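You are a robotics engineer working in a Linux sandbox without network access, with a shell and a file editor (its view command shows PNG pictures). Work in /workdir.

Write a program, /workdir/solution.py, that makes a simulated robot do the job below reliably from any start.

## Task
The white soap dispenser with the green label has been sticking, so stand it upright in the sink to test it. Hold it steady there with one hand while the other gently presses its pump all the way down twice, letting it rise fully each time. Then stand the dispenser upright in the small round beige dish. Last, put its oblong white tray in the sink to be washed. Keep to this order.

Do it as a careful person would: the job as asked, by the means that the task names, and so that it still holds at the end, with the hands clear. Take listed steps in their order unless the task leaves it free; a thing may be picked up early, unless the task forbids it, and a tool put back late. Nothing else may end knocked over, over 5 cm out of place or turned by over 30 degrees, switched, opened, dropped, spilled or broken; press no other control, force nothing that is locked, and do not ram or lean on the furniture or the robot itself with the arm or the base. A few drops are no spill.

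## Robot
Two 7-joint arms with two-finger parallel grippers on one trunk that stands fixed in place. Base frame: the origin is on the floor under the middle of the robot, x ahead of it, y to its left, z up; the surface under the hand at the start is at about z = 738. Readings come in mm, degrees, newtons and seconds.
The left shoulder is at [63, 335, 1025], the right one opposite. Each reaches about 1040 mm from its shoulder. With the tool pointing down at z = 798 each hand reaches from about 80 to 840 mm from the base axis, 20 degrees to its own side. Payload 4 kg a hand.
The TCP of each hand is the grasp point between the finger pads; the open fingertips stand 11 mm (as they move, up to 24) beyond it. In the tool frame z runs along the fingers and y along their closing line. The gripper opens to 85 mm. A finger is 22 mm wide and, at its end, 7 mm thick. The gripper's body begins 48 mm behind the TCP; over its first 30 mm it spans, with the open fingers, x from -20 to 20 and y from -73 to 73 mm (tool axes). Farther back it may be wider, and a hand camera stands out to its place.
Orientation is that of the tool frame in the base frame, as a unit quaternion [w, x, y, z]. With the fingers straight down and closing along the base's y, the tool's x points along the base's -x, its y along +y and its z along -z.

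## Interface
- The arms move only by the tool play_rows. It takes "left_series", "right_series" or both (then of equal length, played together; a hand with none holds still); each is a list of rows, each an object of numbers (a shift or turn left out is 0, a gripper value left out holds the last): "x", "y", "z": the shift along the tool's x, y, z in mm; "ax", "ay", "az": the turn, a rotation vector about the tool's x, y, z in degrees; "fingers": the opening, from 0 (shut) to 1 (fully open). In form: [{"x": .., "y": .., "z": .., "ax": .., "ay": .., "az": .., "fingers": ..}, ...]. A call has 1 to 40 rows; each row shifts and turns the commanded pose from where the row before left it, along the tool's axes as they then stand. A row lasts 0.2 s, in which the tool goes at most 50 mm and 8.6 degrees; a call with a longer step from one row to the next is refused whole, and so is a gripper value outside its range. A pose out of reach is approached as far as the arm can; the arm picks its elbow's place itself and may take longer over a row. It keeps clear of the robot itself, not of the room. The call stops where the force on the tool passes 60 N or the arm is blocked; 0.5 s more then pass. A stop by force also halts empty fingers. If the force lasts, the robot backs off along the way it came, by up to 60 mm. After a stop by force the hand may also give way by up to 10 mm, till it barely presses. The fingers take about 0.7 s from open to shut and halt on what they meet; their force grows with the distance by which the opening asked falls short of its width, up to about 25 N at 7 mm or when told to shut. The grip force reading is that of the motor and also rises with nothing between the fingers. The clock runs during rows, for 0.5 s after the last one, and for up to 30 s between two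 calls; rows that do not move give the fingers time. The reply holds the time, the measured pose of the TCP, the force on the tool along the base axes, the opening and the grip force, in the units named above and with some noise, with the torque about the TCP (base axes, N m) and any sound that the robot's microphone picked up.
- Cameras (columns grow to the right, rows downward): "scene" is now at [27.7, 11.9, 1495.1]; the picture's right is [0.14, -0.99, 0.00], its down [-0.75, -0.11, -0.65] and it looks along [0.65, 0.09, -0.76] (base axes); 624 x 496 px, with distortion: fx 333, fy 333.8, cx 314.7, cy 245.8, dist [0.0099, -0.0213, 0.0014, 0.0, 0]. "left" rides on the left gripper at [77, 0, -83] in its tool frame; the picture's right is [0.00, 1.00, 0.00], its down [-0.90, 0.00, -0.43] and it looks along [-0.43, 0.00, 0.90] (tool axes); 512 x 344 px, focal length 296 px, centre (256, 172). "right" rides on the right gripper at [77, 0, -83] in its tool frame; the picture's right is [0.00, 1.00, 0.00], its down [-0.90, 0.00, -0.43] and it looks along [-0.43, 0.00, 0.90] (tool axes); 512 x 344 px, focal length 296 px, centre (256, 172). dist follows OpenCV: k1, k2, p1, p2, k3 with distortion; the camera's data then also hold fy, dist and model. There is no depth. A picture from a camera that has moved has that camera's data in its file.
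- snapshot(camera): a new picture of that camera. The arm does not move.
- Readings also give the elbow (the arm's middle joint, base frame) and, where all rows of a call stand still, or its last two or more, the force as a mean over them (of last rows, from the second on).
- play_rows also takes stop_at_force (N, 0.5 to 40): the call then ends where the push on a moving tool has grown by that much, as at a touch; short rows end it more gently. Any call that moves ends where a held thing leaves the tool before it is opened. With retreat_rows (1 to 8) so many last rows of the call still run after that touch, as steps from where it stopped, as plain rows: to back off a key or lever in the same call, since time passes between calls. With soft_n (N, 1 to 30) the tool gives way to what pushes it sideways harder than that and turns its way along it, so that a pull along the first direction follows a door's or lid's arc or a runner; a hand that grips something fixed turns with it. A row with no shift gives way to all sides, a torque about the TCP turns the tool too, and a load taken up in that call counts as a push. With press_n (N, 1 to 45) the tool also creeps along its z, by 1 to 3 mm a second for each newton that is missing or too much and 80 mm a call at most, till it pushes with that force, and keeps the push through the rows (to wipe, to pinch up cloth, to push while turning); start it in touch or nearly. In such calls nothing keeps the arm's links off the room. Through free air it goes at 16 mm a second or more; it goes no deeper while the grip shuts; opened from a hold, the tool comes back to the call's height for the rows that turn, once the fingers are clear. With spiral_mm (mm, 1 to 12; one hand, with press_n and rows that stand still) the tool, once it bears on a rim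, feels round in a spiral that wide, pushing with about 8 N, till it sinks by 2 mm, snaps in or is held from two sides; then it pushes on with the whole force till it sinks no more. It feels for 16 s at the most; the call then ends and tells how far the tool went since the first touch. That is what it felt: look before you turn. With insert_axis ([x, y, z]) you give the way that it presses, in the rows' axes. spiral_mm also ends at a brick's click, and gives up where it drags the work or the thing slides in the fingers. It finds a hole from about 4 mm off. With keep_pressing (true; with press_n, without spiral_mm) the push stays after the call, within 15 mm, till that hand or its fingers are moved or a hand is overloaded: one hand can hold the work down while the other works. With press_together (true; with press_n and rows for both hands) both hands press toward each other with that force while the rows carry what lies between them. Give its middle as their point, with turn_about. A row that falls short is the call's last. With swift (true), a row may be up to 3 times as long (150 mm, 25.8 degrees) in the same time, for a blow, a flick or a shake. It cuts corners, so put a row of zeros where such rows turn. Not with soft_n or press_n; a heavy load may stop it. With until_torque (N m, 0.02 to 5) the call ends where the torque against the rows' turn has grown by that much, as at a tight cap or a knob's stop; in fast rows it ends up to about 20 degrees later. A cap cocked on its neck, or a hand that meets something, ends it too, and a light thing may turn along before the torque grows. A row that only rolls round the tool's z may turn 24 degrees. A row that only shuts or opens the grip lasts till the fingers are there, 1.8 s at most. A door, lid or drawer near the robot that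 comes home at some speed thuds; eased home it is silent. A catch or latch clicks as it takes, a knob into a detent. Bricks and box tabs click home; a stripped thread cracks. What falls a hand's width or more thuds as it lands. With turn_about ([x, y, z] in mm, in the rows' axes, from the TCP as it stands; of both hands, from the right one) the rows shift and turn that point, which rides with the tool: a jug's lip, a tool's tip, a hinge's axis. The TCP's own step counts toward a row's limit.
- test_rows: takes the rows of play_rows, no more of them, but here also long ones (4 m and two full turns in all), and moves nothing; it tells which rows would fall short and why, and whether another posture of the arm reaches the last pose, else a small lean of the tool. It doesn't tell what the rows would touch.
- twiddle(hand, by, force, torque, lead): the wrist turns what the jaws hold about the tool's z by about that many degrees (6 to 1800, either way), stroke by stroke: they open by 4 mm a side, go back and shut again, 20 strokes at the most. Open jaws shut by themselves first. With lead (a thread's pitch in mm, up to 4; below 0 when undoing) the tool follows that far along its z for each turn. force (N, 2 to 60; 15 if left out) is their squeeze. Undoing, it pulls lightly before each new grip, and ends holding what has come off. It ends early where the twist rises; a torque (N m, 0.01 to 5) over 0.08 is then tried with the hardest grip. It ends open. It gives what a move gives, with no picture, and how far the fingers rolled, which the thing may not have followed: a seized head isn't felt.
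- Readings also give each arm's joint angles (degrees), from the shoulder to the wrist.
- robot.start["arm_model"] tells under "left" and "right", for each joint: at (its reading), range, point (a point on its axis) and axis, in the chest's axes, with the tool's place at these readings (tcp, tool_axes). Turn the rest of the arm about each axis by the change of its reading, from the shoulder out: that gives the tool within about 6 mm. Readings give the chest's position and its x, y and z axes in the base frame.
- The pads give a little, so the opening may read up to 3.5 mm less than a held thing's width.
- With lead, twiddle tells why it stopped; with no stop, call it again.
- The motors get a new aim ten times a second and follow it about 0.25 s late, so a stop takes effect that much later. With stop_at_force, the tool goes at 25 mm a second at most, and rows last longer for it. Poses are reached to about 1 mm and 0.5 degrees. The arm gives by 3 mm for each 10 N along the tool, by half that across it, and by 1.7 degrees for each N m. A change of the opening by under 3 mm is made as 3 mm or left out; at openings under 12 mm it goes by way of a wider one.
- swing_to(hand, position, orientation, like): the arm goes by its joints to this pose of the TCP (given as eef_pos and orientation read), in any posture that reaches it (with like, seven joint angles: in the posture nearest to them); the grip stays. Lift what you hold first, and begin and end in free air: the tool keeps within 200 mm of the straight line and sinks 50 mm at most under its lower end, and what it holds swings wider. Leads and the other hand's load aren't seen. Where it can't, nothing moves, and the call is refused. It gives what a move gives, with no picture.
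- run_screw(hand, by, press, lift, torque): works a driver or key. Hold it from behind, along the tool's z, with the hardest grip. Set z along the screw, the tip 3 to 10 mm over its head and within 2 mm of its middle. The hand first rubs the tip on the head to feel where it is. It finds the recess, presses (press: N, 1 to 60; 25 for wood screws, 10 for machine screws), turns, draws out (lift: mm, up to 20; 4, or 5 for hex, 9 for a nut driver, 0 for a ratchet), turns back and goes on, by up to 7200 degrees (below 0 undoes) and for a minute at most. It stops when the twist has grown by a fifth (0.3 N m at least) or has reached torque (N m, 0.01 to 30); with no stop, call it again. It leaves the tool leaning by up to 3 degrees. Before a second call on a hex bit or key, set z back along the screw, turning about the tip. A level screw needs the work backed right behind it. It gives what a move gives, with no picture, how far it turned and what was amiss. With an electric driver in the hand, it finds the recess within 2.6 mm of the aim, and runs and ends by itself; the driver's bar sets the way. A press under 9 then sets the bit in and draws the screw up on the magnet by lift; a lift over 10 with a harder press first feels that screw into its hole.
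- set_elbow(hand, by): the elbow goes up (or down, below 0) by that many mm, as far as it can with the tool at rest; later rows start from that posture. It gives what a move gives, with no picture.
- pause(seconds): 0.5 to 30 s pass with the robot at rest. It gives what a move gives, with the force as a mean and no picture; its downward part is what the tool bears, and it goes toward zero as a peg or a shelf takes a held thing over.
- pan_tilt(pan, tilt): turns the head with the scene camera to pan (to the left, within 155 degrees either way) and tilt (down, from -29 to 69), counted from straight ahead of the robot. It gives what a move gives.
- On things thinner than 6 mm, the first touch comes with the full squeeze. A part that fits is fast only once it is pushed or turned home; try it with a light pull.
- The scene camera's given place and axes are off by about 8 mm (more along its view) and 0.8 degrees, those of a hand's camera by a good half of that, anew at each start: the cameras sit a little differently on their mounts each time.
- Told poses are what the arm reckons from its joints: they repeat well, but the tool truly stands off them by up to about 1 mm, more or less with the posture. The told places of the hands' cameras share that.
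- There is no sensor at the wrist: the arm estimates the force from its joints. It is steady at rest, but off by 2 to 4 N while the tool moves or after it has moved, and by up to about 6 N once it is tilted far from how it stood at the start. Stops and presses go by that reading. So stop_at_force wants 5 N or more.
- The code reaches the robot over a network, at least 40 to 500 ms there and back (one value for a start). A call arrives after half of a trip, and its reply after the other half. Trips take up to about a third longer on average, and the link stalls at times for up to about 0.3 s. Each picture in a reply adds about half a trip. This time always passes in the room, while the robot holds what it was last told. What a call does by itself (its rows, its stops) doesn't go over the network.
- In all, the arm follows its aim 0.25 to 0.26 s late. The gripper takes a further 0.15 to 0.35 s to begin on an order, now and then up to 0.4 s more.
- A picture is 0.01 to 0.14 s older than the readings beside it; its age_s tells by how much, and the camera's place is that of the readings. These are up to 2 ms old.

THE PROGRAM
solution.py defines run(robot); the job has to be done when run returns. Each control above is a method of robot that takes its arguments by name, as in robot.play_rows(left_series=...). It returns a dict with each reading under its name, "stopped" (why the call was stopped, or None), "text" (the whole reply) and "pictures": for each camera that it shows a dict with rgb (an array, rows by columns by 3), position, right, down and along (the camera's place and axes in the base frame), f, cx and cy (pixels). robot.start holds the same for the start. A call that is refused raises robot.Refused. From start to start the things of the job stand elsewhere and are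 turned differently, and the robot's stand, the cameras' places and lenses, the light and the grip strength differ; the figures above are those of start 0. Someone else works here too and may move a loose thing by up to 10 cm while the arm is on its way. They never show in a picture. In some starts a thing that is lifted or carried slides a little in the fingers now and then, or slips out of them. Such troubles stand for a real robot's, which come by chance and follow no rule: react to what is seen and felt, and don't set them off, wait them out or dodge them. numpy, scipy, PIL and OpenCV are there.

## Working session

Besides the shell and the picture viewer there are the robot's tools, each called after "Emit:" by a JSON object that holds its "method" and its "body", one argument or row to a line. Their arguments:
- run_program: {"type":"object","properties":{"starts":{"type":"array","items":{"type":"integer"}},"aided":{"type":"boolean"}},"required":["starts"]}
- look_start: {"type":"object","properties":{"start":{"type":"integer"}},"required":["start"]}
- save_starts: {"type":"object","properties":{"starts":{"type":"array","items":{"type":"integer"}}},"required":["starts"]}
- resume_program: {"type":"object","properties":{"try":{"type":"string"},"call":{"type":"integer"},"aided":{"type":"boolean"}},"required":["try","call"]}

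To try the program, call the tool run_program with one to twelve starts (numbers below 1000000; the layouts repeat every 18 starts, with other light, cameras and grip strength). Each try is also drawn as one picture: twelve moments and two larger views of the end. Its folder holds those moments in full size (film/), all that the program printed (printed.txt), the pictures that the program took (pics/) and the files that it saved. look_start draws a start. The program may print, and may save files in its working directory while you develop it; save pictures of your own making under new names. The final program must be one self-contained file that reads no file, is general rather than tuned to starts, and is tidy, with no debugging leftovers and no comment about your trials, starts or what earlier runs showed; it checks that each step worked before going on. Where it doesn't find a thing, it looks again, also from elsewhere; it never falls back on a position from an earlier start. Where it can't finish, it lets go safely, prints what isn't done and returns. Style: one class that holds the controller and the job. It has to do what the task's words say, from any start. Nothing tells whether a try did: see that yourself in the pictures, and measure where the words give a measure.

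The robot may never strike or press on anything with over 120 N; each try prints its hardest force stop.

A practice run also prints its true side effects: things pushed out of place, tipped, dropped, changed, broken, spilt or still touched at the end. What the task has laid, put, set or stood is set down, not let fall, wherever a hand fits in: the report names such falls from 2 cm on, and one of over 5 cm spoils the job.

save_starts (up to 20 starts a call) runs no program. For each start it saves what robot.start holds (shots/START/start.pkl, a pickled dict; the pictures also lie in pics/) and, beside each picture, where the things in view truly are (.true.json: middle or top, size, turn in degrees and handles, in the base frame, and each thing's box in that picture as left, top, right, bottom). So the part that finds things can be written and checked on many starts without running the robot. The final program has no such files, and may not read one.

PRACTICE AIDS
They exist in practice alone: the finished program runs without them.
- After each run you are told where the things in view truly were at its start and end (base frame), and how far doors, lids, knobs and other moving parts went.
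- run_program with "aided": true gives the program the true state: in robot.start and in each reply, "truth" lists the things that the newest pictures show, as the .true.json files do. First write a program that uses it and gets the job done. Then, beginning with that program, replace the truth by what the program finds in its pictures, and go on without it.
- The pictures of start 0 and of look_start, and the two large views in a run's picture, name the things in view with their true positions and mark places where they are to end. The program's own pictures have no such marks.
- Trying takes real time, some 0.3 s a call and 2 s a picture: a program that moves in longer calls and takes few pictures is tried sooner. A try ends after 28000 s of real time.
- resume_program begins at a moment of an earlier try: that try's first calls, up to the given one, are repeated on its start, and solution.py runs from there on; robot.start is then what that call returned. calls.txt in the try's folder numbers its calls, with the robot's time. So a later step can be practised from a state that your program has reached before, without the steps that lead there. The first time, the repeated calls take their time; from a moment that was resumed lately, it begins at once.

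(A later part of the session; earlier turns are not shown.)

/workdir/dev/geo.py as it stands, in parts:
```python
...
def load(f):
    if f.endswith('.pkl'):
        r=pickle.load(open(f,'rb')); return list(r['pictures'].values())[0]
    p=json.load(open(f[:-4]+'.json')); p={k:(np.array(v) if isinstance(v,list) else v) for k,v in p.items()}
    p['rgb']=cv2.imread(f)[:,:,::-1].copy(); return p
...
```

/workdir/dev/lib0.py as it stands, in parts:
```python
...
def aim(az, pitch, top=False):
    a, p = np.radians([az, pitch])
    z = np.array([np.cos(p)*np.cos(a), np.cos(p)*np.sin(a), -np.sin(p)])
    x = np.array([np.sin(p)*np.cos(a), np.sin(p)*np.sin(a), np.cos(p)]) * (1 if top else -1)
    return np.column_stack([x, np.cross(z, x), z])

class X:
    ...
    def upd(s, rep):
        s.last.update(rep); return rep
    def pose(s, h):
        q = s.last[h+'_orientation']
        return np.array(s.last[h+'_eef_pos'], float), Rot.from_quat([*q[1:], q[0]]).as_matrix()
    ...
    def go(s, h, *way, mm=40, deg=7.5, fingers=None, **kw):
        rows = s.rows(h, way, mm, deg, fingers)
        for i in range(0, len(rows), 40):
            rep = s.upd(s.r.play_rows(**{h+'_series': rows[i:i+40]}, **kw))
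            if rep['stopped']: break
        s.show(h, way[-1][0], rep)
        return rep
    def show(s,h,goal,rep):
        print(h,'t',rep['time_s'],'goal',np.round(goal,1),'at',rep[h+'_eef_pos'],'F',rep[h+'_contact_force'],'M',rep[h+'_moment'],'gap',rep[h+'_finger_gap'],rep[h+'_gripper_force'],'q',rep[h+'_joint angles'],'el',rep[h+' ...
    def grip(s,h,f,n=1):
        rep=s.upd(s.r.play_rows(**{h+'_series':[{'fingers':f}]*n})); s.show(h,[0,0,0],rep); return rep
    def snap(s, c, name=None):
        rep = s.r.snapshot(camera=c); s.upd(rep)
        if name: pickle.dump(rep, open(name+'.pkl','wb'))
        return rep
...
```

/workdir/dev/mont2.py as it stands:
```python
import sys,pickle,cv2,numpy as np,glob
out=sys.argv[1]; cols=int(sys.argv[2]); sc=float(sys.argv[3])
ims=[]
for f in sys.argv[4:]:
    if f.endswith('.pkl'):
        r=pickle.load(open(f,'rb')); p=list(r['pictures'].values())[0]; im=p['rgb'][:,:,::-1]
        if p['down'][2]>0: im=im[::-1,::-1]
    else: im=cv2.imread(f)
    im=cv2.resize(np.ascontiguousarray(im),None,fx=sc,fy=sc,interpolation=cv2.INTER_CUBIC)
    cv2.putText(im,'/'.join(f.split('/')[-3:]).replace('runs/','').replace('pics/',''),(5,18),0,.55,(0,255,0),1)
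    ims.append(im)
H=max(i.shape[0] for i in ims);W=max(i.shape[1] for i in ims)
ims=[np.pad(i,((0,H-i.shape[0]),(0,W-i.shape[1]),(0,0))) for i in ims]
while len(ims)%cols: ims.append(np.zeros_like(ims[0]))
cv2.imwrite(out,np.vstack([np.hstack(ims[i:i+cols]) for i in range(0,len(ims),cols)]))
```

View /workdir/view/a.png

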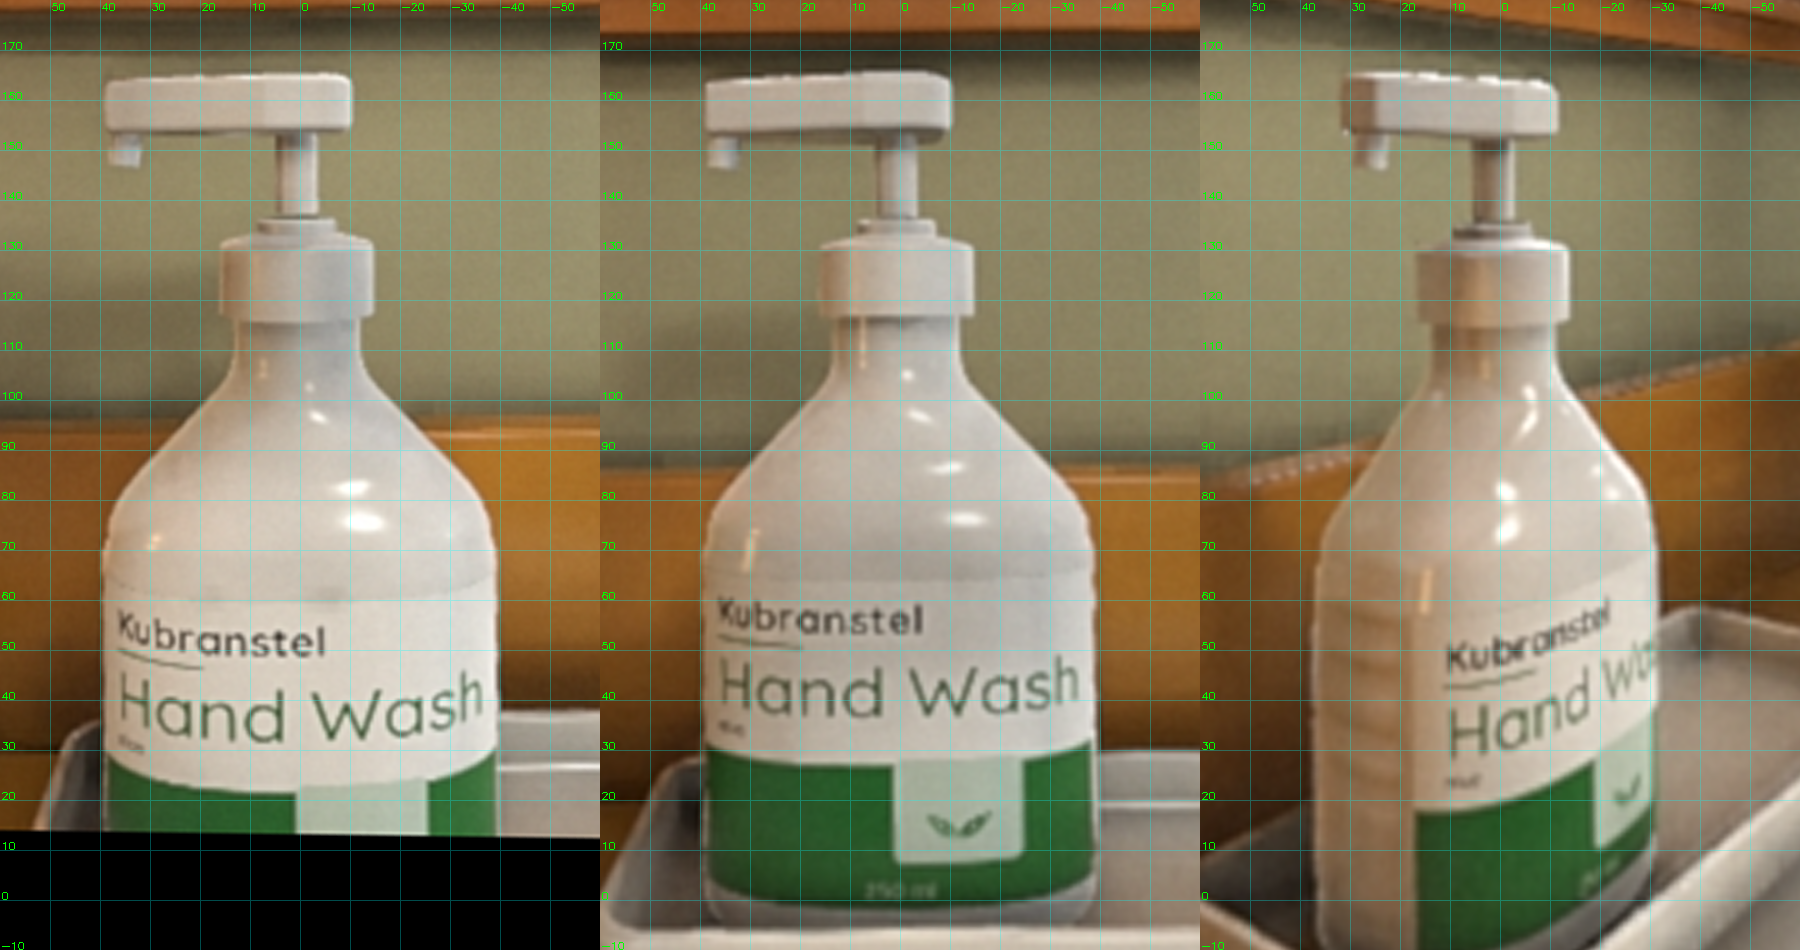

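View /workdir/view/b.png

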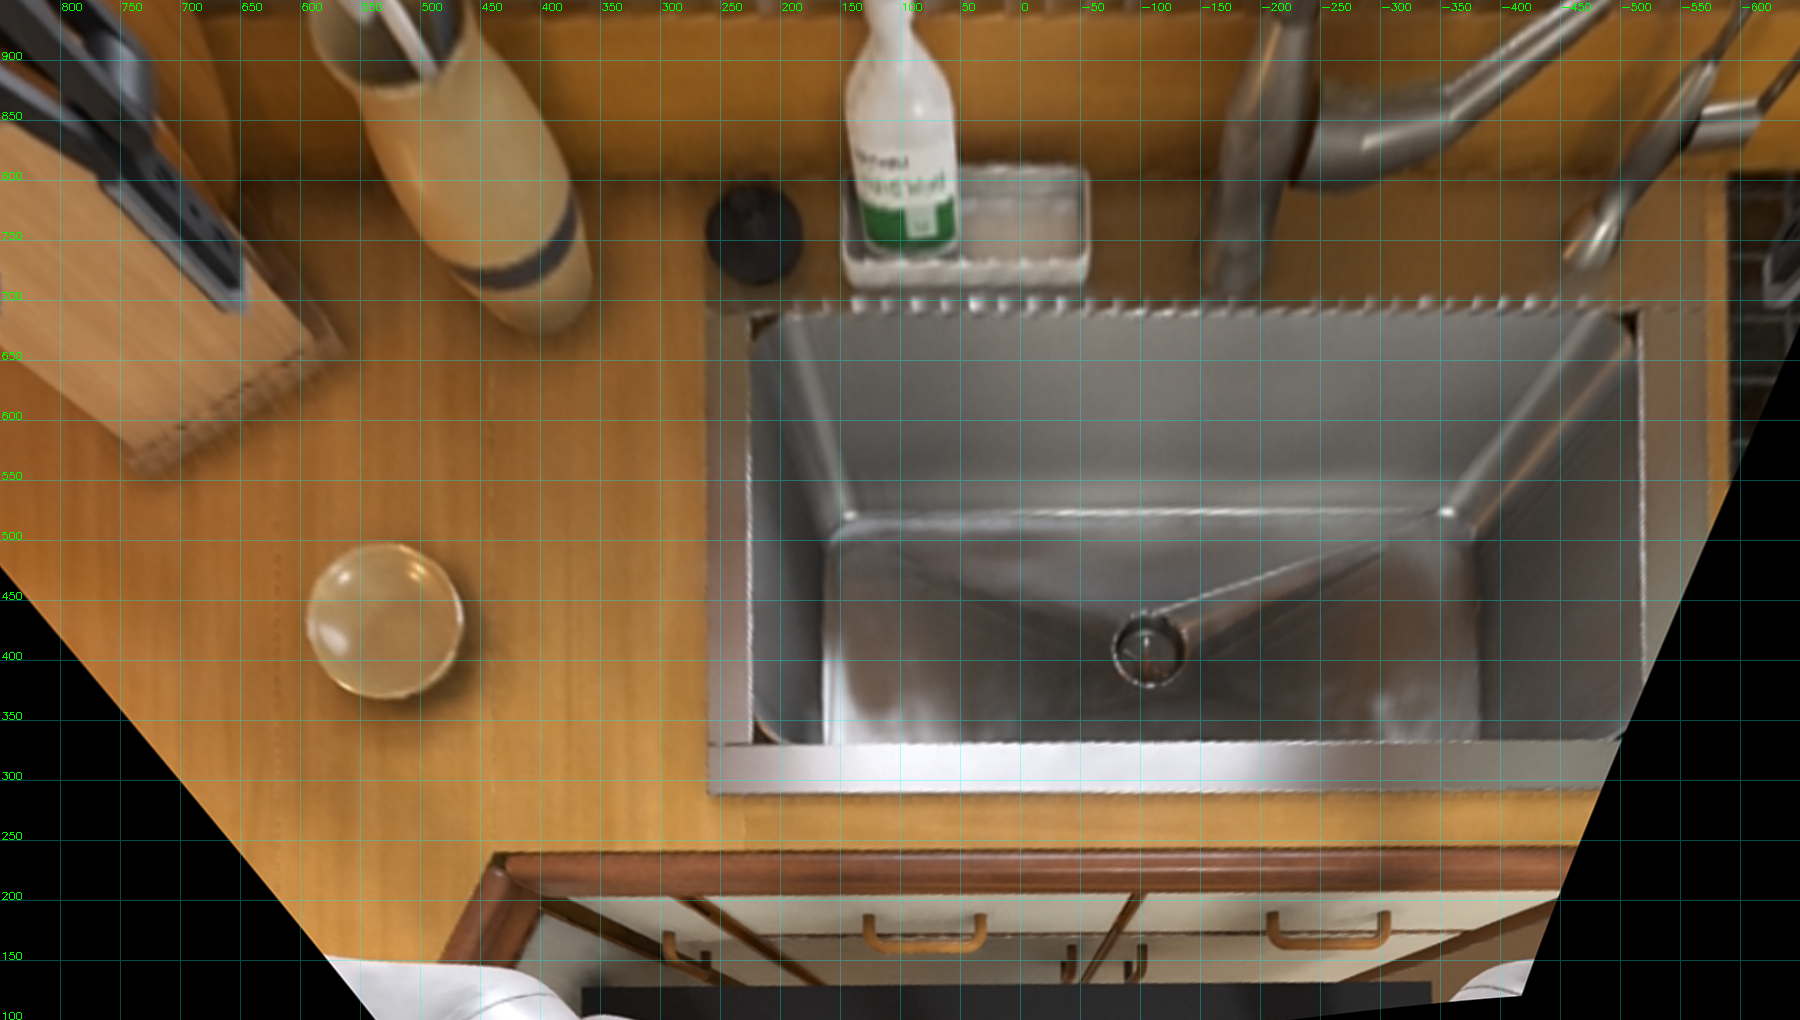

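```bash
cd /workdir; cat > dev/kin.py <<'E'
import pickle,numpy as np
from scipy.spatial.transform import Rotation as Rot
from lib0 import aim
S=pickle.load(open('/workdir/shots/0/start.pkl','rb'))
class Arm:
    def __init__(s,h):
        m=S['arm_model'][h]; s.at=np.array(m['at']); s.rng=np.array(m['range']); s.pt=np.array(m['point'])+S['chest position']; s.ax=np.array(m['axis']); s.ax/=np.linalg.norm(s.ax,axis=1)[:,None]
        s.tcp=np.array(m['tcp'])+S['chest position']; s.R=np.array(m['tool_axes']).T
    def fk(s,q):
        R=np.eye(3); t=np.zeros(3); P=[];A=[]
        Rs=Rot.from_rotvec(s.ax*np.radians(np.array(q)-s.at)[:,None]).as_matrix()
        for i in range(7):
            P.append(R@s.pt[i]+t); A.append(R@s.ax[i])
            t=t+R@(s.pt[i]-Rs[i]@s.pt[i]); R=R@Rs[i]
        return R@s.tcp+t,R@s.R,np.array(P),np.array(A)
    def ik(s,p,R,q,n=60):
        q=np.array(q,float)
        for _ in range(n):
            p0,R0,P,A=s.fk(q)
            e=np.r_[p-p0,300*Rot.from_matrix(R@R0.T).as_rotvec()]
            if np.linalg.norm(e)<.3: return q
            J=np.vstack([np.cross(A,p0-P).T,300*A.T])
            d=np.degrees(J.T@np.linalg.solve(J@J.T+100*np.eye(6),e)); d*=min(1,20/abs(d).max())
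            q=np.clip(q+d,s.rng[:,0],s.rng[:,1])
        return None
    def all(s,p,R,n=150,seed=0):
        g=np.random.default_rng(seed); out=[]
        for _ in range(n):
            q=s.ik(np.array(p,float),R,g.uniform(s.rng[:,0],s.rng[:,1]))
            if q is not None: out.append(q)
        return out
if __name__=='__main__':
    np.set_printoptions(precision=0,suppress=True,linewidth=200)
    L=Arm('left')
    print(L.fk([18.6, 40.4, -60.4, 69.4, 34.6, 88.2, 107.0])[0], L.fk([-107.5, 55.6, -130.1, 119.4, 52.3, 79.3, 150.3])[0])
    def rep(name,arm,p,R):
        qs=arm.all(p,R); print('==',name,len(qs))
        qs=[q for q in qs if q[1]>-20]
        qs.sort(key=lambda q:-arm.fk(q)[2][3][2])
        for q in qs[:6]: print('  ',q,arm.fk(q)[2][3],arm.fk(q)[2][5])
    for top in (False,True):
        rep(f'pick top={top}',L,[750,75,1042],aim(0,30,top))
        rep(f'pick2 top={top}',L,[790,-89,1042],aim(-10,30,top))
        rep(f'sink top={top}',L,[560,-60,858],aim(-45,30,top))
        rep(f'sink2 top={top}',L,[590,-40,858],aim(-20,30,top))
E
python3 dev/kin.py
```

```text
[ 405.  -50. 1033.] [ 335.  497. 1048.]
== pick top=False 110
   [  30.   34.   -1.   91.  -88.  -27. -108.] [ 265.  217. 1375.] [ 482.   75. 1197.]
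   [  29.   34.   -3.   91.  -88.  -28. -108.] [ 267.  221. 1374.] [ 482.   75. 1197.]
   [41. 34. 16. 91. 84. 19. 73.] [ 242.  177. 1372.] [ 482.   75. 1197.]
   [  23.   35.  -12.   90.  -85.  -32. -107.] [ 280.  241. 1372.] [ 482.   75. 1197.]
   [  47.   35.   26.   92. -101.  -14. -105.] [ 230.  155. 1368.] [ 482.   75. 1197.]
   [48. 35. 27. 91. 78. 13. 76.] [ 229.  152. 1367.] [ 482.   75. 1197.]
== pick2 top=False 103
   [ 41.  46.   5.  66.  61.  25. 103.] [ 294.  134. 1315.] [ 526.  -42. 1197.]
   [  41.   46.    6.   66. -119.  -24.  -77.] [ 293.  133. 1315.] [ 526.  -42. 1197.]
   [ 38.  47.  -2.  65.  68.  27. 100.] [ 305.  147. 1315.] [ 526.  -42. 1197.]
   [  44.   47.   11.   66. -125.  -22.  -74.] [ 285.  122. 1314.] [ 526.  -42. 1197.]
   [  47.   47.   18.   66. -134.  -20.  -68.] [ 275.  108. 1311.] [ 526.  -42. 1197.]
   [ 48.  47.  20.  66.  41.  19. 115.] [ 271.  103. 1310.] [ 526.  -42. 1197.]
== sink top=False 79
   [ 34.  46.   1. 122.  15. -48. 175.] [ 313.  168. 1319.] [ 371.  130. 1013.]
   [ 34.  46.   1. 122.  15. -48. 175.] [ 313.  168. 1319.] [ 371.  130. 1013.]
   [ 34.  46.   1. 122.  15. -48. 175.] [ 313.  168. 1319.] [ 371.  130. 1013.]
   [ 34.  46.   1. 122.  15. -48. 175.] [ 313.  168. 1319.] [ 371.  130. 1013.]
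   [  32.   46.   -1.  122. -166.   47.   -2.] [ 318.  176. 1319.] [ 370.  130. 1013.]
   [  26.   46.   -9.  122.   10.  -46. -175.] [ 335.  202. 1317.] [ 371.  130. 1013.]
== sink2 top=False 84
   [  46.   46.    2.  117.  -30.  -45. -172.] [ 274.  112. 1315.] [ 338.   52. 1013.]
   [  49.   46.    5.  117.  -29.  -44. -175.] [ 266.  104. 1314.] [ 338.   52. 1013.]
   [  43.   47.   -3.  117.  -32.  -47. -168.] [ 288.  126. 1314.] [ 338.   52. 1013.]
   [ 41.  47.  -6. 117. 147.  48.  14.] [ 296.  134. 1313.] [ 338.   52. 1013.]
   [  40.   47.   -7.  117.  -33.  -48. -164.] [ 300.  139. 1313.] [ 338.   52. 1013.]
   [ 56.  47.  16. 118. -24. -40. 175.] [ 237.   76. 1310.] [ 338.   52. 1013.]
== pick top=True 102
   [ 28.  34.  -5.  91. -87. -29.  72.] [ 270.  225. 1374.] [ 482.   75. 1197.]
   [ 27.  34.  -6.  91. -87. -29.  72.] [ 271.  227. 1374.] [ 482.   75. 1197.]
   [ 38.  34.  10.  91. -93. -22.  72.] [ 249.  191. 1374.] [ 482.   75. 1197.]
   [  41.   34.   15.   91.   85.   19. -107.] [ 243.  179. 1373.] [ 482.   75. 1197.]
   [  43.   34.   19.   91.   83.   17. -106.] [ 239.  171. 1371.] [ 482.   75. 1197.]
   [ 44.  35.  21.  91. -98. -16.  74.] [ 236.  166. 1370.] [ 482.   75. 1197.]
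== pick2 top=True 90
   [ 39.  46.   0.  66.  66.  27. -79.] [ 301.  143. 1315.] [ 526.  -43. 1197.]
   [  40.   46.    4.   66. -117.  -25.  102.] [ 296.  136. 1315.] [ 526.  -43. 1197.]
   [  38.   46.   -0.   66. -113.  -27.  100.] [ 302.  144. 1315.] [ 526.  -43. 1197.]
   [ 38.  47.  -2.  65.  68.  27. -80.] [ 305.  148. 1315.] [ 526.  -42. 1197.]
   [  41.   46.    5.   66. -119.  -25.  103.] [ 293.  133. 1315.] [ 526.  -43. 1197.]
   [ 45.  47.  14.  66.  51.  21. -71.] [ 280.  116. 1312.] [ 526.  -43. 1197.]
== sink top=True 69
   [  34.   46.    1.  122. -165.   48.  175.] [ 313.  167. 1320.] [ 370.  129. 1013.]
   [  34.   46.    1.  122. -165.   48.  175.] [ 313.  167. 1320.] [ 370.  129. 1013.]
   [ 32.  46.  -1. 122.  14. -48.  -3.] [ 317.  175. 1319.] [ 370.  130. 1013.]
   [ 28.  46.  -6. 122.  12. -47.   2.] [ 328.  191. 1318.] [ 371.  130. 1013.]
   [  26.   46.   -9.  121. -170.   46. -175.] [ 335.  201. 1317.] [ 370.  129. 1013.]
   [  26.   46.   -9.  121. -170.   46. -175.] [ 335.  201. 1317.] [ 370.  129. 1013.]
== sink2 top=True 77
   [ 44.  47.  -1. 117. -31. -46.  10.] [ 282.  120. 1314.] [ 338.   52. 1013.]
   [  43.   47.   -2.  117.  149.   46. -169.] [ 286.  124. 1314.] [ 338.   52. 1013.]
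   [  49.   46.    5.  117.  151.   44. -175.] [ 265.  104. 1314.] [ 338.   52. 1013.]
   [  49.   46.    5.  117.  151.   44. -175.] [ 265.  104. 1314.] [ 338.   52. 1013.]
   [  49.   46.    5.  117.  151.   44. -175.] [ 265.  104. 1314.] [ 338.   52. 1013.]
   [ 38.  47. -10. 117. -34. -49.  18.] [ 308.  146. 1311.] [ 338.   52. 1013.]
```

```bash
cd /workdir; cat > dev/e2.py <<'E'
def tr(rep,*names):
    for t in rep.get('truth',[]):
        if any(n in t['name'] for n in names): print('   T',t['name'],t.get('centre'),t.get('yaw'),t.get('tilt'),t.get('now'))
def run(robot):
    x = X(robot)
    D=np.array([750,75,923.])
    G=D+[0,0,118]; R=aim(0,30)
    x.go('left',([480,120,1150],aim(0,45)),(G-[120,0,0],R))
    x.snap('left','b0')
    x.go('left',(G,R),mm=15)
    x.snap('left','b1')
    rep=x.upd(robot.pause(seconds=1)); x.show('left',G,rep)
    x.grip('left',0)
    tr(x.snap('left','b2'),'disp')
    rep=x.upd(robot.pause(seconds=1)); x.show('left',G,rep)
    x.go('left',(G+[0,0,35],R),mm=10)
    rep=x.upd(robot.pause(seconds=1)); x.show('left',G,rep)
    tr(x.snap('left','b3'),'disp')
    x.go('right',([330,-330,1250],None))
    S=np.array([590,-40,738+118.]); R=aim(-15,30)
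    x.go('left',([610,60,1076],aim(0,30)),(S+[0,0,200],R),(S+[0,0,25],R),mm=25)
    tr(x.snap('left','b4'),'disp')
    rep=x.go('left',(S+[0,0,-15],R),mm=3,stop_at_force=6); print(rep['text'])
    tr(x.snap('left','b5'),'disp')
    rep=x.upd(robot.pause(seconds=1)); x.show('left',G,rep)
    x.snap('scene','b6')
    p,_=x.pose('left'); top=p+[0,0,47]
    x.grip('right',0)
    Rr=aim(60,90)
    x.go('right',([480,-200,1150],aim(45,90)),(top+[0,0,120],Rr))
    tr(x.snap('right','b7'),'disp')
    x.go('right',(top+[0,0,35],Rr),mm=15)
    tr(x.snap('right','b8'),'disp')
    x.snap('scene','b9')
    for k in range(16):
        rep=x.go('right',(top+[0,0,32-2*k],Rr))
        rep=x.upd(robot.pause(seconds=.5)); print('   ',rep['right_eef_pos'],rep['right_contact_force'],rep['left_eef_pos'],rep['left_contact_force'])
        tr(x.snap('right'),'pump')
        if rep['right_contact_force'][2]>45: break
    x.snap('right','b10');x.snap('scene','b11')
    x.go('right',(top+[0,0,40],Rr))
    for k in range(4):
        tr(x.snap('right'),'disp'); robot.pause(seconds=.5)
E
cat dev/lib0.py dev/e2.py > solution.py
```

```text
(no output)
```

Emit:
{"method": "run_program", "body": {
  "starts": [0],
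  "aided": true
}}

```text
start 0: the program ran to its end; ended at 71 s after 83 calls; force stops 0; side effects: sink soap is still touched; picture: runs/003_start0/film.png
truly, at the start (base frame, mm): soap dispenser middle [750.0, 75.0, 991.0], turned -90.0 degrees; kitchen sink top [512.0, -160.0, 738.0], turned 0.0 degrees; soap dispenser pump middle [750.0, 85.0, 1081.0], slid to -0.0 (shut 0.0, open 13.0); spoon dish middle [421.0, 497.0, 929.0], turned -145.0 degrees; soap tray middle [750.0, 30.0, 928.0], turned 0.0 degrees; faucet spout middle [683.0, -289.0, 1228.0], turned to 60.0 degrees (shut 0.0, open 60.0)
truly, at the end (base frame, mm): soap dispenser middle [587.0, -39.0, 807.0], turned -111.0 degrees; kitchen sink top [512.0, -160.0, 738.0], turned 0.0 degrees; soap dispenser pump middle [591.0, -31.0, 897.0], slid to -0.0 (shut 0.0, open 13.0); spoon dish middle [421.0, 497.0, 929.0], turned -145.0 degrees; soap tray middle [750.0, 30.0, 928.0], turned 0.0 degrees; faucet lever middle [740.0, -283.0, 998.0], turned to 0.0 degrees (shut 0.0, open 45.0); left tip-out tray middle [247.0, 88.0, 747.0], turned to -0.0 degrees (shut 0.0, open 40.0); faucet spout middle [683.0, -289.0, 1228.0], turned to 60.0 degrees (shut 0.0, open 60.0)
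truly, parts that move: soap dispenser pump slides from 0 (shut) to 13 (open) mm: -0 at the start, -0 to -0 on the way, -0 at the end; faucet spout turns from 0 (shut) to 60 (open) degrees: 60 at the start, 60 to 60 on the way, 60 at the end; faucet lever turns from 0 (shut) to 45 (open) degrees: 0 at the start, 0 to 0 on the way, 0 at the end; sink window left crank turns from 0 (shut) to 720 (open) degrees: 0 at the start, 0 to 0 on the way, 0 at the end; left tip-out tray turns from 0 (shut) to 40 (open) degrees: -0 at the start, -0 to -0 on the way, -0 at the end
.3, 1.2, 1.1]
   T soap dispenser pump [591.0, -31.0, 897.0] None None -0.0
right t 55.5 goal [589.9 -40.4 919.4] at [578.0, -58.2, 949.6] F [-1.1, 1.0, 2.9] M [-0.17, -0.23, 0.04] gap 0.0 20.1 q [175.5, -65.3, 91.1, 66.8, 66.6, 96.5, 175.0] el [438.9, -348.2, 1207.0] stop None []
    [578.1, -58.3, 950.0] [-1.1, 1.0, 2.9] [589.6, -40.4, 862.4] [-0.3, 1.1, 1.3]
   T soap dispenser pump [591.0, -31.0, 897.0] None None -0.0
right t 57.5 goal [589.9 -40.4 917.4] at [579.3, -58.0, 946.8] F [-0.8, 0.1, 2.8] M [-0.03, -0.19, 0.06] gap 0.0 20.2 q [175.5, -65.5, 91.3, 66.9, 66.8, 96.2, 175.0] el [440.0, -348.1, 1205.0] stop None []
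    [579.2, -58.0, 946.8] [-0.8, 0.1, 2.9] [589.6, -40.4, 862.4] [-0.2, 1.1, 1.4]
   T soap dispenser pump [591.0, -31.0, 897.0] None None -0.0
right t 59.5 goal [589.9 -40.4 915.4] at [579.1, -57.1, 943.5] F [-1.0, 0.5, 1.6] M [0.0, -0.24, 0.13] gap 0.0 19.8 q [175.3, -65.7, 91.3, 67.8, 67.3, 95.5, 175.0] el [441.0, -348.8, 1204.0] stop None []
    [579.1, -57.3, 943.8] [-0.5, 0.5, 1.7] [589.6, -40.4, 862.4] [-0.4, 1.1, 1.3]
   T soap dispenser pump [591.0, -31.0, 897.0] None None -0.0
right t 61.5 goal [589.9 -40.4 913.4] at [580.3, -56.9, 941.0] F [-2.0, 0.6, 2.5] M [0.0, -0.38, 0.15] gap 0.0 20.5 q [175.4, -65.9, 91.4, 67.8, 67.4, 95.3, 175.0] el [440.9, -349.0, 1202.0] stop None []
    [580.2, -57.0, 941.2] [-2.0, 0.5, 2.6] [589.6, -40.4, 862.4] [-0.3, 1.0, 1.2]
   T soap dispenser pump [591.0, -31.0, 897.0] None None -0.0
right t 63.5 goal [589.9 -40.4 911.4] at [580.1, -55.9, 938.0] F [-0.6, 0.6, 1.8] M [-0.02, -0.15, 0.15] gap 0.0 20.0 q [175.4, -66.1, 91.5, 68.0, 67.6, 95.0, 174.8] el [442.0, -348.8, 1201.0] stop None []
    [580.2, -56.0, 938.1] [-0.6, 0.6, 1.8] [589.6, -40.4, 862.4] [-0.3, 1.1, 1.2]
   T soap dispenser pump [591.0, -31.0, 897.0] None None -0.0
right t 65.8 goal [589.9 -40.4 949.4] at [580.2, -56.0, 938.1] F [-0.6, 0.5, 1.9] M [-0.01, -0.14, 0.16] gap 0.0 20.0 q [175.4, -66.1, 91.5, 68.0, 67.6, 95.0, 174.8] el [442.0, -348.8, 1201.0] stop None []
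   T soap dispenser [587.0, -39.0, 807.0] -111.0 0 None
   T soap dispenser pump [591.0, -31.0, 897.0] None None -0.0
   T soap dispenser [587.0, -39.0, 807.0] -111.0 0 None
   T soap dispenser pump [591.0, -31.0, 897.0] None None -0.0
   T soap dispenser [587.0, -39.0, 807.0] -111.0 0 None
   T soap dispenser pump [591.0, -31.0, 897.0] None None -0.0
   T soap dispenser [587.0, -39.0, 807.0] -111.0 0 None
   T soap dispenser pump [591.0, -31.0, 897.0] None None -0.0
```

```bash
cd /workdir; r=runs/003_start0; head -64 $r/printed.txt | cut -c1-260; python3 dev/mont2.py view/a.png 4 0.8 $r/b{1,2,3,5,6,7,8,11}.pkl
```

```text
left t 3.1 goal [ 630.   75. 1041.] at [629.3, 73.6, 1041.1] F [-1.2, 0.2, 1.4] M [-0.14, 0.26, -0.32] gap 85.1 0.1 q [42.3, 23.3, 2.7, 109.9, 98.6, 33.5, 55.9] el [186.9, 222.0, 1410.9] stop None []
left t 5.7 goal [ 750.   75. 1041.] at [750.6, 75.8, 1040.9] F [0.2, -0.6, 0.6] M [-0.16, 0.29, -0.26] gap 85.1 0.1 q [33.6, 33.8, 4.1, 90.8, 89.7, 24.5, 72.0] el [258.0, 205.0, 1374.0] stop None []
left t 7.4 goal [ 750.   75. 1041.] at [750.5, 75.8, 1040.8] F [0.3, -0.6, 0.7] M [-0.13, 0.29, -0.22] gap 85.1 0.1 q [33.6, 33.8, 4.2, 90.8, 90.0, 24.5, 71.6] el [258.0, 205.0, 1374.0] stop None []
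left t 9.0 goal [0 0 0] at [750.5, 75.5, 1041.0] F [0.4, -1.2, 0.8] M [-0.13, 0.12, -0.21] gap 30.4 25.0 q [33.7, 33.8, 4.2, 90.8, 90.1, 24.5, 71.5] el [258.2, 203.9, 1373.9] stop None []
   T soap dispenser [750.0, 75.0, 992.0] -90.0 0 None
   T soap dispenser pump [750.0, 86.0, 1081.0] None None -0.0
left t 10.8 goal [ 750.   75. 1041.] at [750.6, 75.6, 1041.0] F [0.3, -1.3, 0.8] M [-0.16, 0.13, -0.22] gap 30.4 24.2 q [33.6, 33.8, 4.2, 90.8, 90.1, 24.5, 71.5] el [258.0, 205.0, 1374.1] stop None []
left t 12.2 goal [ 750.   75. 1076.] at [749.8, 75.6, 1076.0] F [-1.0, 0.8, -1.6] M [-0.15, 0.33, -0.56] gap 30.4 24.7 q [31.4, 31.2, 0.8, 87.9, 79.7, 26.3, 84.6] el [249.0, 220.9, 1384.8] stop None []
left t 13.8 goal [ 750.   75. 1041.] at [750.1, 75.7, 1075.6] F [-1.1, 0.7, -1.8] M [-0.2, 0.39, -0.45] gap 30.4 24.8 q [31.5, 31.3, 0.9, 87.9, 79.9, 26.3, 84.4] el [248.8, 220.8, 1383.9] stop None []
   T soap dispenser [749.0, 75.0, 1026.0] -90.0 0 None
   T soap dispenser pump [750.0, 86.0, 1116.0] None None -0.0
right t 16.8 goal [ 330 -330 1250] at [329.5, -329.5, 1250.5] F [-1.2, 1.5, 1.5] M [-0.29, -0.17, 0.0] gap 85.1 0.0 q [44.8, -5.5, 38.8, 72.7, 3.7, 111.6, 175.3] el [39.1, -360.2, 1444.0] stop None []
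left t 21.0 goal [590. -40. 881.] at [590.3, -39.4, 879.9] F [0.1, 0.6, -2.3] M [-0.29, 0.22, -0.38] gap 30.4 25.3 q [42.0, 44.5, -8.4, 114.8, 134.6, 47.3, 22.3] el [282.0, 137.0, 1326.0] stop None []
   T soap dispenser [588.0, -38.0, 824.0] -111.0 1 None
   T soap dispenser pump [591.0, -29.0, 914.0] None None -0.0
left t 23.4 goal [590. -40. 841.] at [590.6, -40.1, 862.4] F [0.2, 1.2, 1.2] M [-0.21, 0.33, -0.43] gap 30.4 24.5 q [41.9, 47.1, -8.7, 114.5, 136.0, 49.3, 20.5] el [292.9, 129.0, 1312.0] stop stopped in row 9 (left hand): the force on the tool changed by as mu
time_s: 23.4
left_eef_pos: [590.6, -40.1, 862.4]
left_orientation: [0.497, 0.113, 0.858, -0.064]
left_contact_force: [0.2, 1.2, 1.2]
left_moment: [-0.21, 0.33, -0.43]
left_finger_gap: 30.4
left_gripper_force: 24.5
left_joint angles: [41.9, 47.1, -8.7, 114.5, 136.0, 49.3, 20.5]
left_elbow: [292.9, 129.0, 1312.0]
right_eef_pos: [329.5, -329.5, 1250.6]
right_orientation: [0.0, 0.0, 1.0, -0.001]
right_contact_force: [-1.6, 0.9, 1.4]
right_moment: [-0.15, -0.31, 0.01]
right_finger_gap: 85.1
right_gripper_force: 0.0
right_joint angles: [44.7, -5.5, 38.6, 72.7, 3.7, 111.6, 175.2]
right_elbow: [39.1, -360.2, 1444.0]
left joints allow a turn about the tool's z of: [220.0, -290.0]
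chest position: [0.1, -0.1, 1024.8]
chest axes: [[1.0, 0.0, 0.0], [0.0, 1.0, 0.0], [0.0, 0.0, 1.0]]
head pan, tilt: [8.1, 49.2]
stopped in row 9 (left hand): the force on the tool changed by as much as was asked; the commanded pose now lies on the row's line, as far along as the tool got
   T soap dispenser [588.0, -39.0, 807.0] -111.0 0 None
   T soap dispenser pump [592.0, -31.0, 897.0] None None -0.0
left t 25.1 goal [ 750.   75. 1041.] at [589.9, -40.4, 862.4] F [0.6, 1.0, 1.6] M [-0.23, 0.31, -0.29] gap 30.4 24.7 q [41.9, 47.1, -8.8, 114.6, 136.0, 49.4, 20.4] el [291.9, 129.0, 1311.9] stop None []
right t 27.1 goal [0 0 0] at [329.6, -329.5, 1250.6] F [-1.6, 0.8, 1.4] M [-0.14, -0.31, 0.0] gap 0.0 20.1 q [44.7, -5.5, 38.6, 72.7, 3.7, 111.6, 175.2] el [39.1, -360.2, 1444.0] stop None []
right t 30.8 goal [ 589.9  -40.4 1029.4] at [553.4, -92.1, 1068.0] F [-0.1, 0.2, 1.0] M [-0.12, -0.04, 0.07] gap 0.0 20.0 q [175.6, -56.9, 84.8, 57.5, 63.2, 110.8, 175.4] el [409.1, -346.0, 1260.0] stop None []
   T soap dispenser [587.0, -39.0, 807.0] -111.0 0 None
   T soap dispenser pump [591.0, -31.0, 897.0] None None -0.0
right t 32.1 goal [589.9 -40.4 944.4] at [559.6, -83.8, 1042.0] F [0.0, 0.1, 1.5] M [0.03, -0.11, 0.17] gap 0.0 20.2 q [175.3, -58.5, 86.3, 60.4, 63.7, 107.2, 175.0] el [415.1, -348.0, 1250.0] stop None []
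   T soap dispenser [587.0, -39.0, 807.0] -111.0 0 None
   T soap dispenser pump [591.0, -31.0, 897.0] None None -0.0
right t 33.2 goal [589.9 -40.4 941.4] at [563.0, -77.3, 1024.9] F [-0.7, -0.2, 1.2] M [0.17, -0.16, 0.05] gap 0.0 20.6 q [175.3, -60.1, 86.6, 61.8, 64.4, 105.3, 174.7] el [421.0, -348.2, 1240.0] stop None []
    [563.2, -77.7, 1024.8] [-0.6, -0.4, 1.1] [589.6, -40.4, 862.4] [-0.3, 1.0, 1.3]
   T soap dispenser pump [591.0, -31.0, 897.0] None None -0.0
right t 35.2 goal [589.9 -40.4 939.4] at [565.5, -74.5, 1015.1] F [-1.3, 0.4, 1.8] M [-0.04, -0.18, 0.19] gap 0.0 20.4 q [175.5, -60.2, 88.3, 62.3, 63.8, 103.7, 175.4] el [421.9, -346.9, 1239.1] stop None []
    [565.4, -74.6, 1015.3] [-1.3, 0.3, 1.8] [589.6, -40.4, 862.4] [-0.3, 1.0, 1.4]
   T soap dispenser pump [591.0, -31.0, 897.0] None None -0.0
right t 37.2 goal [589.9 -40.4 937.4] at [567.8, -72.3, 1006.3] F [-0.8, -0.5, 1.5] M [0.11, -0.2, 0.14] gap 0.0 20.8 q [175.5, -61.0, 88.5, 62.9, 64.3, 102.9, 175.5] el [424.8, -346.9, 1233.9] stop None []
    [567.8, -72.5, 1006.4] [-0.8, -0.5, 1.6] [589.6, -40.4, 862.4] [-0.2, 1.0, 1.4]
   T soap dispenser pump [591.0, -31.0, 897.0] None None -0.0
right t 39.2 goal [589.9 -40.4 935.4] at [569.5, -69.3, 997.5] F [-0.7, -0.6, 2.1] M [0.08, -0.15, 0.14] gap 0.0 19.8 q [175.8, -61.8, 88.9, 63.2, 64.8, 102.1, 175.3] el [427.9, -346.0, 1229.9] stop None []
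    [569.6, -69.5, 998.0] [-0.8, -0.6, 2.1] [589.6, -40.4, 862.4] [-0.3, 1.1, 1.5]
   T soap dispenser pump [591.0, -31.0, 897.0] None None -0.0
right t 41.3 goal [589.9 -40.4 933.4] at [571.3, -66.5, 986.8] F [0.0, -0.3, 1.1] M [0.01, -0.07, 0.02] gap 0.0 20.2 q [175.2, -62.0, 89.9, 64.9, 64.6, 99.8, 175.2] el [428.1, -349.2, 1227.9] stop None []
    [571.3, -66.4, 986.6] [-0.2, -0.4, 1.1] [589.6, -40.4, 862.4] [-0.2, 1.1, 1.7]
   T soap dispenser pump [591.0, -31.0, 897.0] None None -0.0
right t 43.3 goal [589.9 -40.4 931.4] at [573.1, -64.6, 977.0] F [-0.3, -0.3, 1.4] M [0.15, -0.12, 0.06] gap 0.0 20.6 q [175.3, -62.9, 90.3, 65.5, 65.1, 98.9, 174.9] el [431.0, -349.1, 1222.0] stop None []
```

View /workdir/view/a.png

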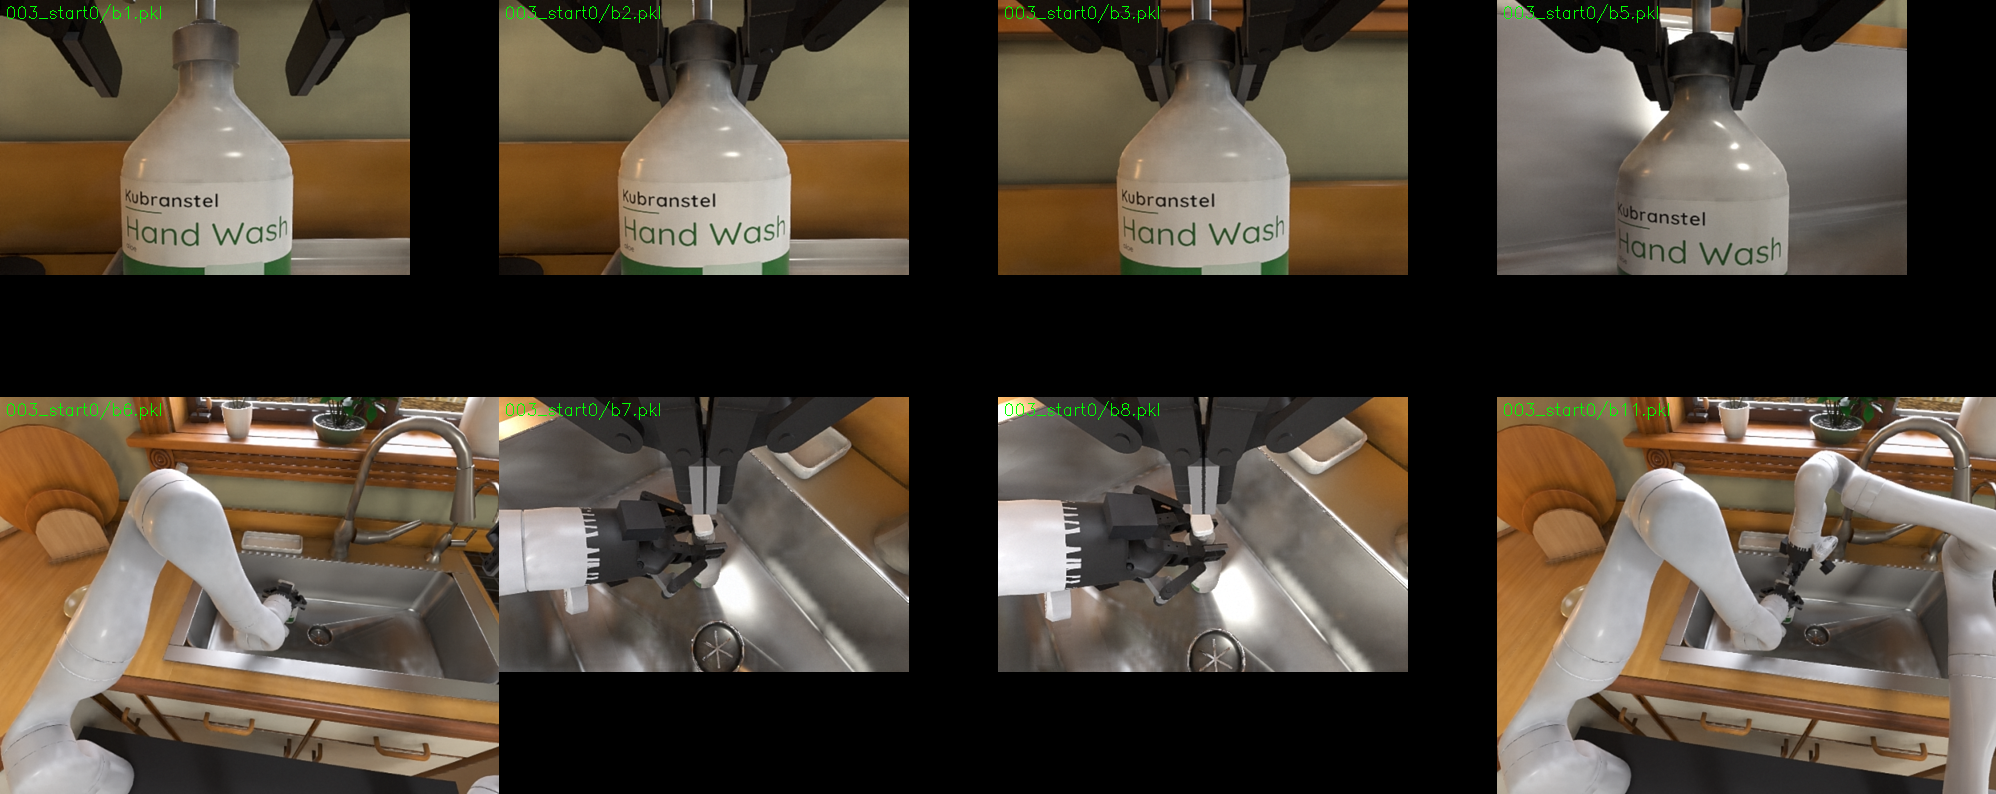

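```bash
cd /workdir; cat > dev/e3.py <<'E'
def tr(rep,*names):
    for t in rep.get('truth',[]):
        if any(n in t['name'] for n in names): print('   T',t['name'],t.get('centre'),t.get('yaw'),t.get('tilt'),t.get('now'))
def run(robot):
    x = X(robot)
    D=np.array([750,75,923.])
    G=D+[0,0,117]; R=aim(0,30)
    x.go('left',([480,120,1150],aim(0,45)),(G-[120,0,0],R))
    x.go('left',(G,R),mm=15)
    x.grip('left',0)
    x.go('left',(G+[0,0,35],R),mm=10)
    tr(x.snap('left'),'disp')
    x.go('right',([400,-250,1250],aim(-10,90)))
    tr(x.snap('left'),'disp')
    S=np.array([590,-40,738+117.]); R=aim(-15,30)
    for w in ([680,70,1076],aim(0,30)),([610,60,1076],aim(0,30)),(S+[0,0,200],R),(S+[0,0,100],R),(S+[0,0,25],R):
        x.go('left',w,mm=25)
        tr(x.snap('left'),'disp')
    rep=x.go('left',(S+[0,0,-15],R),mm=3,stop_at_force=6)
    tr(x.snap('left'),'disp')
    x.grip('left',.6); tr(x.snap('left'),'disp')
    p,_=x.pose('left'); x.go('left',([p[0],p[1],739+116],R),mm=3)
    x.grip('left',0); tr(x.snap('left','b5'),'disp')
    p,_=x.pose('left'); top=p+[0,0,49]
    x.grip('right',0)
    Rr=aim(0,90)
    rep=x.go('right',([520,-120,1100],Rr),(top+[0,0,120],Rr)); print(rep['text'].split('\n')[-1])
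    tr(x.snap('right','b7'),'disp')
    rep=x.go('right',(top+[0,0,34],Rr),mm=15); print(rep['text'].split('\n')[-1])
    tr(x.snap('right','b8'),'disp')
    x.snap('scene','b9')
    for k in range(22):
        rep=x.upd(robot.play_rows(right_series=[{'z':2}]))
        print(k,rep['right_eef_pos'],rep['right_contact_force'],rep['stopped'],end='')
        rep=x.upd(robot.pause(seconds=.5)); print('   ',rep['right_eef_pos'],rep['right_contact_force'],rep['left_eef_pos'],rep['left_contact_force'],end='')
        tr(x.snap('right'),'pump')
        if rep['right_contact_force'][2]>42: break
    x.snap('right','b10');x.snap('scene','b11');x.snap('left','b12')
    x.upd(robot.play_rows(right_series=[{'z':-20}]*2))
    for k in range(4):
        rep=x.snap('right'); tr(rep,'disp'); robot.pause(seconds=.5)
E
cat dev/lib0.py dev/e3.py > solution.py
```

```text
(no output)
```

Emit:
{"method": "run_program", "body": {
  "starts": [0],
  "aided": true
}}

```text
start 0: the program ran to its end; ended at 84 s after 108 calls; force stops 0; side effects: sink soap is still touched; picture: runs/004_start0/film.png
truly, at the start (base frame, mm): soap dispenser middle [750.0, 75.0, 991.0], turned -90.0 degrees; kitchen sink top [512.0, -160.0, 738.0], turned 0.0 degrees; soap dispenser pump middle [750.0, 85.0, 1081.0], slid to -0.0 (shut 0.0, open 13.0); spoon dish middle [421.0, 497.0, 929.0], turned -145.0 degrees; soap tray middle [750.0, 30.0, 928.0], turned 0.0 degrees; faucet spout middle [683.0, -289.0, 1228.0], turned to 60.0 degrees (shut 0.0, open 60.0)
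truly, at the end (base frame, mm): soap dispenser middle [588.0, -39.0, 807.0], turned -105.0 degrees; kitchen sink top [512.0, -160.0, 738.0], turned 0.0 degrees; soap dispenser pump middle [591.0, -30.0, 896.0], slid to -0.0 (shut 0.0, open 13.0); spoon dish middle [421.0, 497.0, 929.0], turned -145.0 degrees; soap tray middle [750.0, 30.0, 928.0], turned 0.0 degrees; faucet lever middle [740.0, -283.0, 998.0], turned to 0.0 degrees (shut 0.0, open 45.0); left tip-out tray middle [247.0, 88.0, 747.0], turned to -0.0 degrees (shut 0.0, open 40.0); faucet spout middle [683.0, -289.0, 1228.0], turned to 60.0 degrees (shut 0.0, open 60.0); bottle brush middle [751.0, 364.0, 1037.0], turned 41.0 degrees
truly, parts that move: soap dispenser pump slides from 0 (shut) to 13 (open) mm: -0 at the start, -0 to 11.3 on the way, -0 at the end; faucet spout turns from 0 (shut) to 60 (open) degrees: 60 at the start, 60 to 60 on the way, 60 at the end; faucet lever turns from 0 (shut) to 45 (open) degrees: 0 at the start, 0 to 0 on the way, 0 at the end; sink window left crank turns from 0 (shut) to 720 (open) degrees: 0 at the start, 0 to 0 on the way, 0 at the end; left tip-out tray turns from 0 (shut) to 40 (open) degrees: -0 at the start, -0 to -0 on the way, -0 at the end
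3.5, -1.1, 14.9] [591.0, -39.7, 855.0] [3.3, 0.9, 1.9]   T soap dispenser pump [592.0, -29.0, 892.0] None None 4.3
12 [591.5, -40.1, 921.2] [-4.6, -1.5, 16.9] None    [591.5, -40.2, 921.2] [-4.7, -1.6, 17.0] [591.1, -39.7, 855.0] [3.5, 1.2, 1.9]   T soap dispenser pump [592.0, -29.0, 891.0] None None 5.1
13 [591.4, -40.0, 920.5] [-5.0, -1.9, 18.6] None    [591.4, -40.0, 920.5] [-5.1, -1.9, 18.7] [591.1, -39.6, 855.0] [3.9, 1.2, 1.8]   T soap dispenser pump [592.0, -29.0, 891.0] None None 5.8
14 [591.0, -40.2, 919.5] [-5.0, -2.3, 19.8] None    [591.1, -40.2, 919.6] [-5.0, -2.3, 19.9] [591.1, -39.6, 855.0] [3.4, 1.3, 1.8]   T soap dispenser pump [592.0, -29.0, 890.0] None None 6.5
15 [591.5, -40.2, 918.9] [-4.1, -1.9, 21.0] None    [591.5, -40.2, 919.1] [-4.9, -2.5, 21.1] [591.1, -39.6, 855.0] [3.6, 1.5, 1.7]   T soap dispenser pump [592.0, -29.0, 889.0] None None 7.2
16 [591.5, -39.9, 918.3] [-5.7, -2.5, 23.3] None    [591.5, -39.9, 918.3] [-5.6, -2.6, 23.4] [591.4, -39.5, 855.1] [4.0, 1.6, 1.7]   T soap dispenser pump [592.0, -29.0, 889.0] None None 7.9
17 [591.1, -40.0, 917.8] [-4.9, -2.8, 23.9] None    [591.0, -39.9, 917.7] [-4.8, -2.7, 23.9] [591.2, -39.5, 855.1] [3.5, 1.6, 1.8]   T soap dispenser pump [592.0, -29.0, 888.0] None None 8.4
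18 [591.3, -39.9, 917.2] [-5.9, -3.7, 25.7] None    [591.3, -39.9, 917.2] [-5.6, -3.5, 25.5] [591.2, -39.5, 855.1] [3.6, 1.5, 1.8]   T soap dispenser pump [592.0, -29.0, 887.0] None None 9.2
19 [591.5, -39.9, 916.3] [-6.2, -3.7, 27.5] None    [591.5, -39.8, 916.2] [-6.2, -3.8, 27.6] [591.5, -39.4, 855.1] [4.3, 1.4, 1.8]   T soap dispenser pump [592.0, -29.0, 886.0] None None 10.0
20 [591.3, -39.7, 915.7] [-6.5, -4.1, 29.5] None    [591.3, -39.7, 915.6] [-6.5, -3.9, 29.5] [591.4, -39.3, 855.1] [4.1, 1.5, 1.8]   T soap dispenser pump [592.0, -29.0, 886.0] None None 10.6
21 [591.3, -39.8, 915.0] [-6.9, -4.4, 31.2] None    [591.3, -39.8, 914.9] [-7.0, -4.4, 31.4] [591.5, -39.3, 855.1] [4.3, 1.5, 1.8]   T soap dispenser pump [592.0, -29.0, 885.0] None None 11.3
   T soap dispenser [588.0, -39.0, 807.0] -105.0 0 None
   T soap dispenser pump [591.0, -30.0, 896.0] None None -0.0
   T soap dispenser [588.0, -39.0, 807.0] -105.0 0 None
   T soap dispenser pump [591.0, -30.0, 896.0] None None -0.0
   T soap dispenser [588.0, -39.0, 807.0] -105.0 0 None
   T soap dispenser pump [591.0, -30.0, 896.0] None None -0.0
   T soap dispenser [588.0, -39.0, 807.0] -105.0 0 None
   T soap dispenser pump [591.0, -30.0, 896.0] None None -0.0
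```

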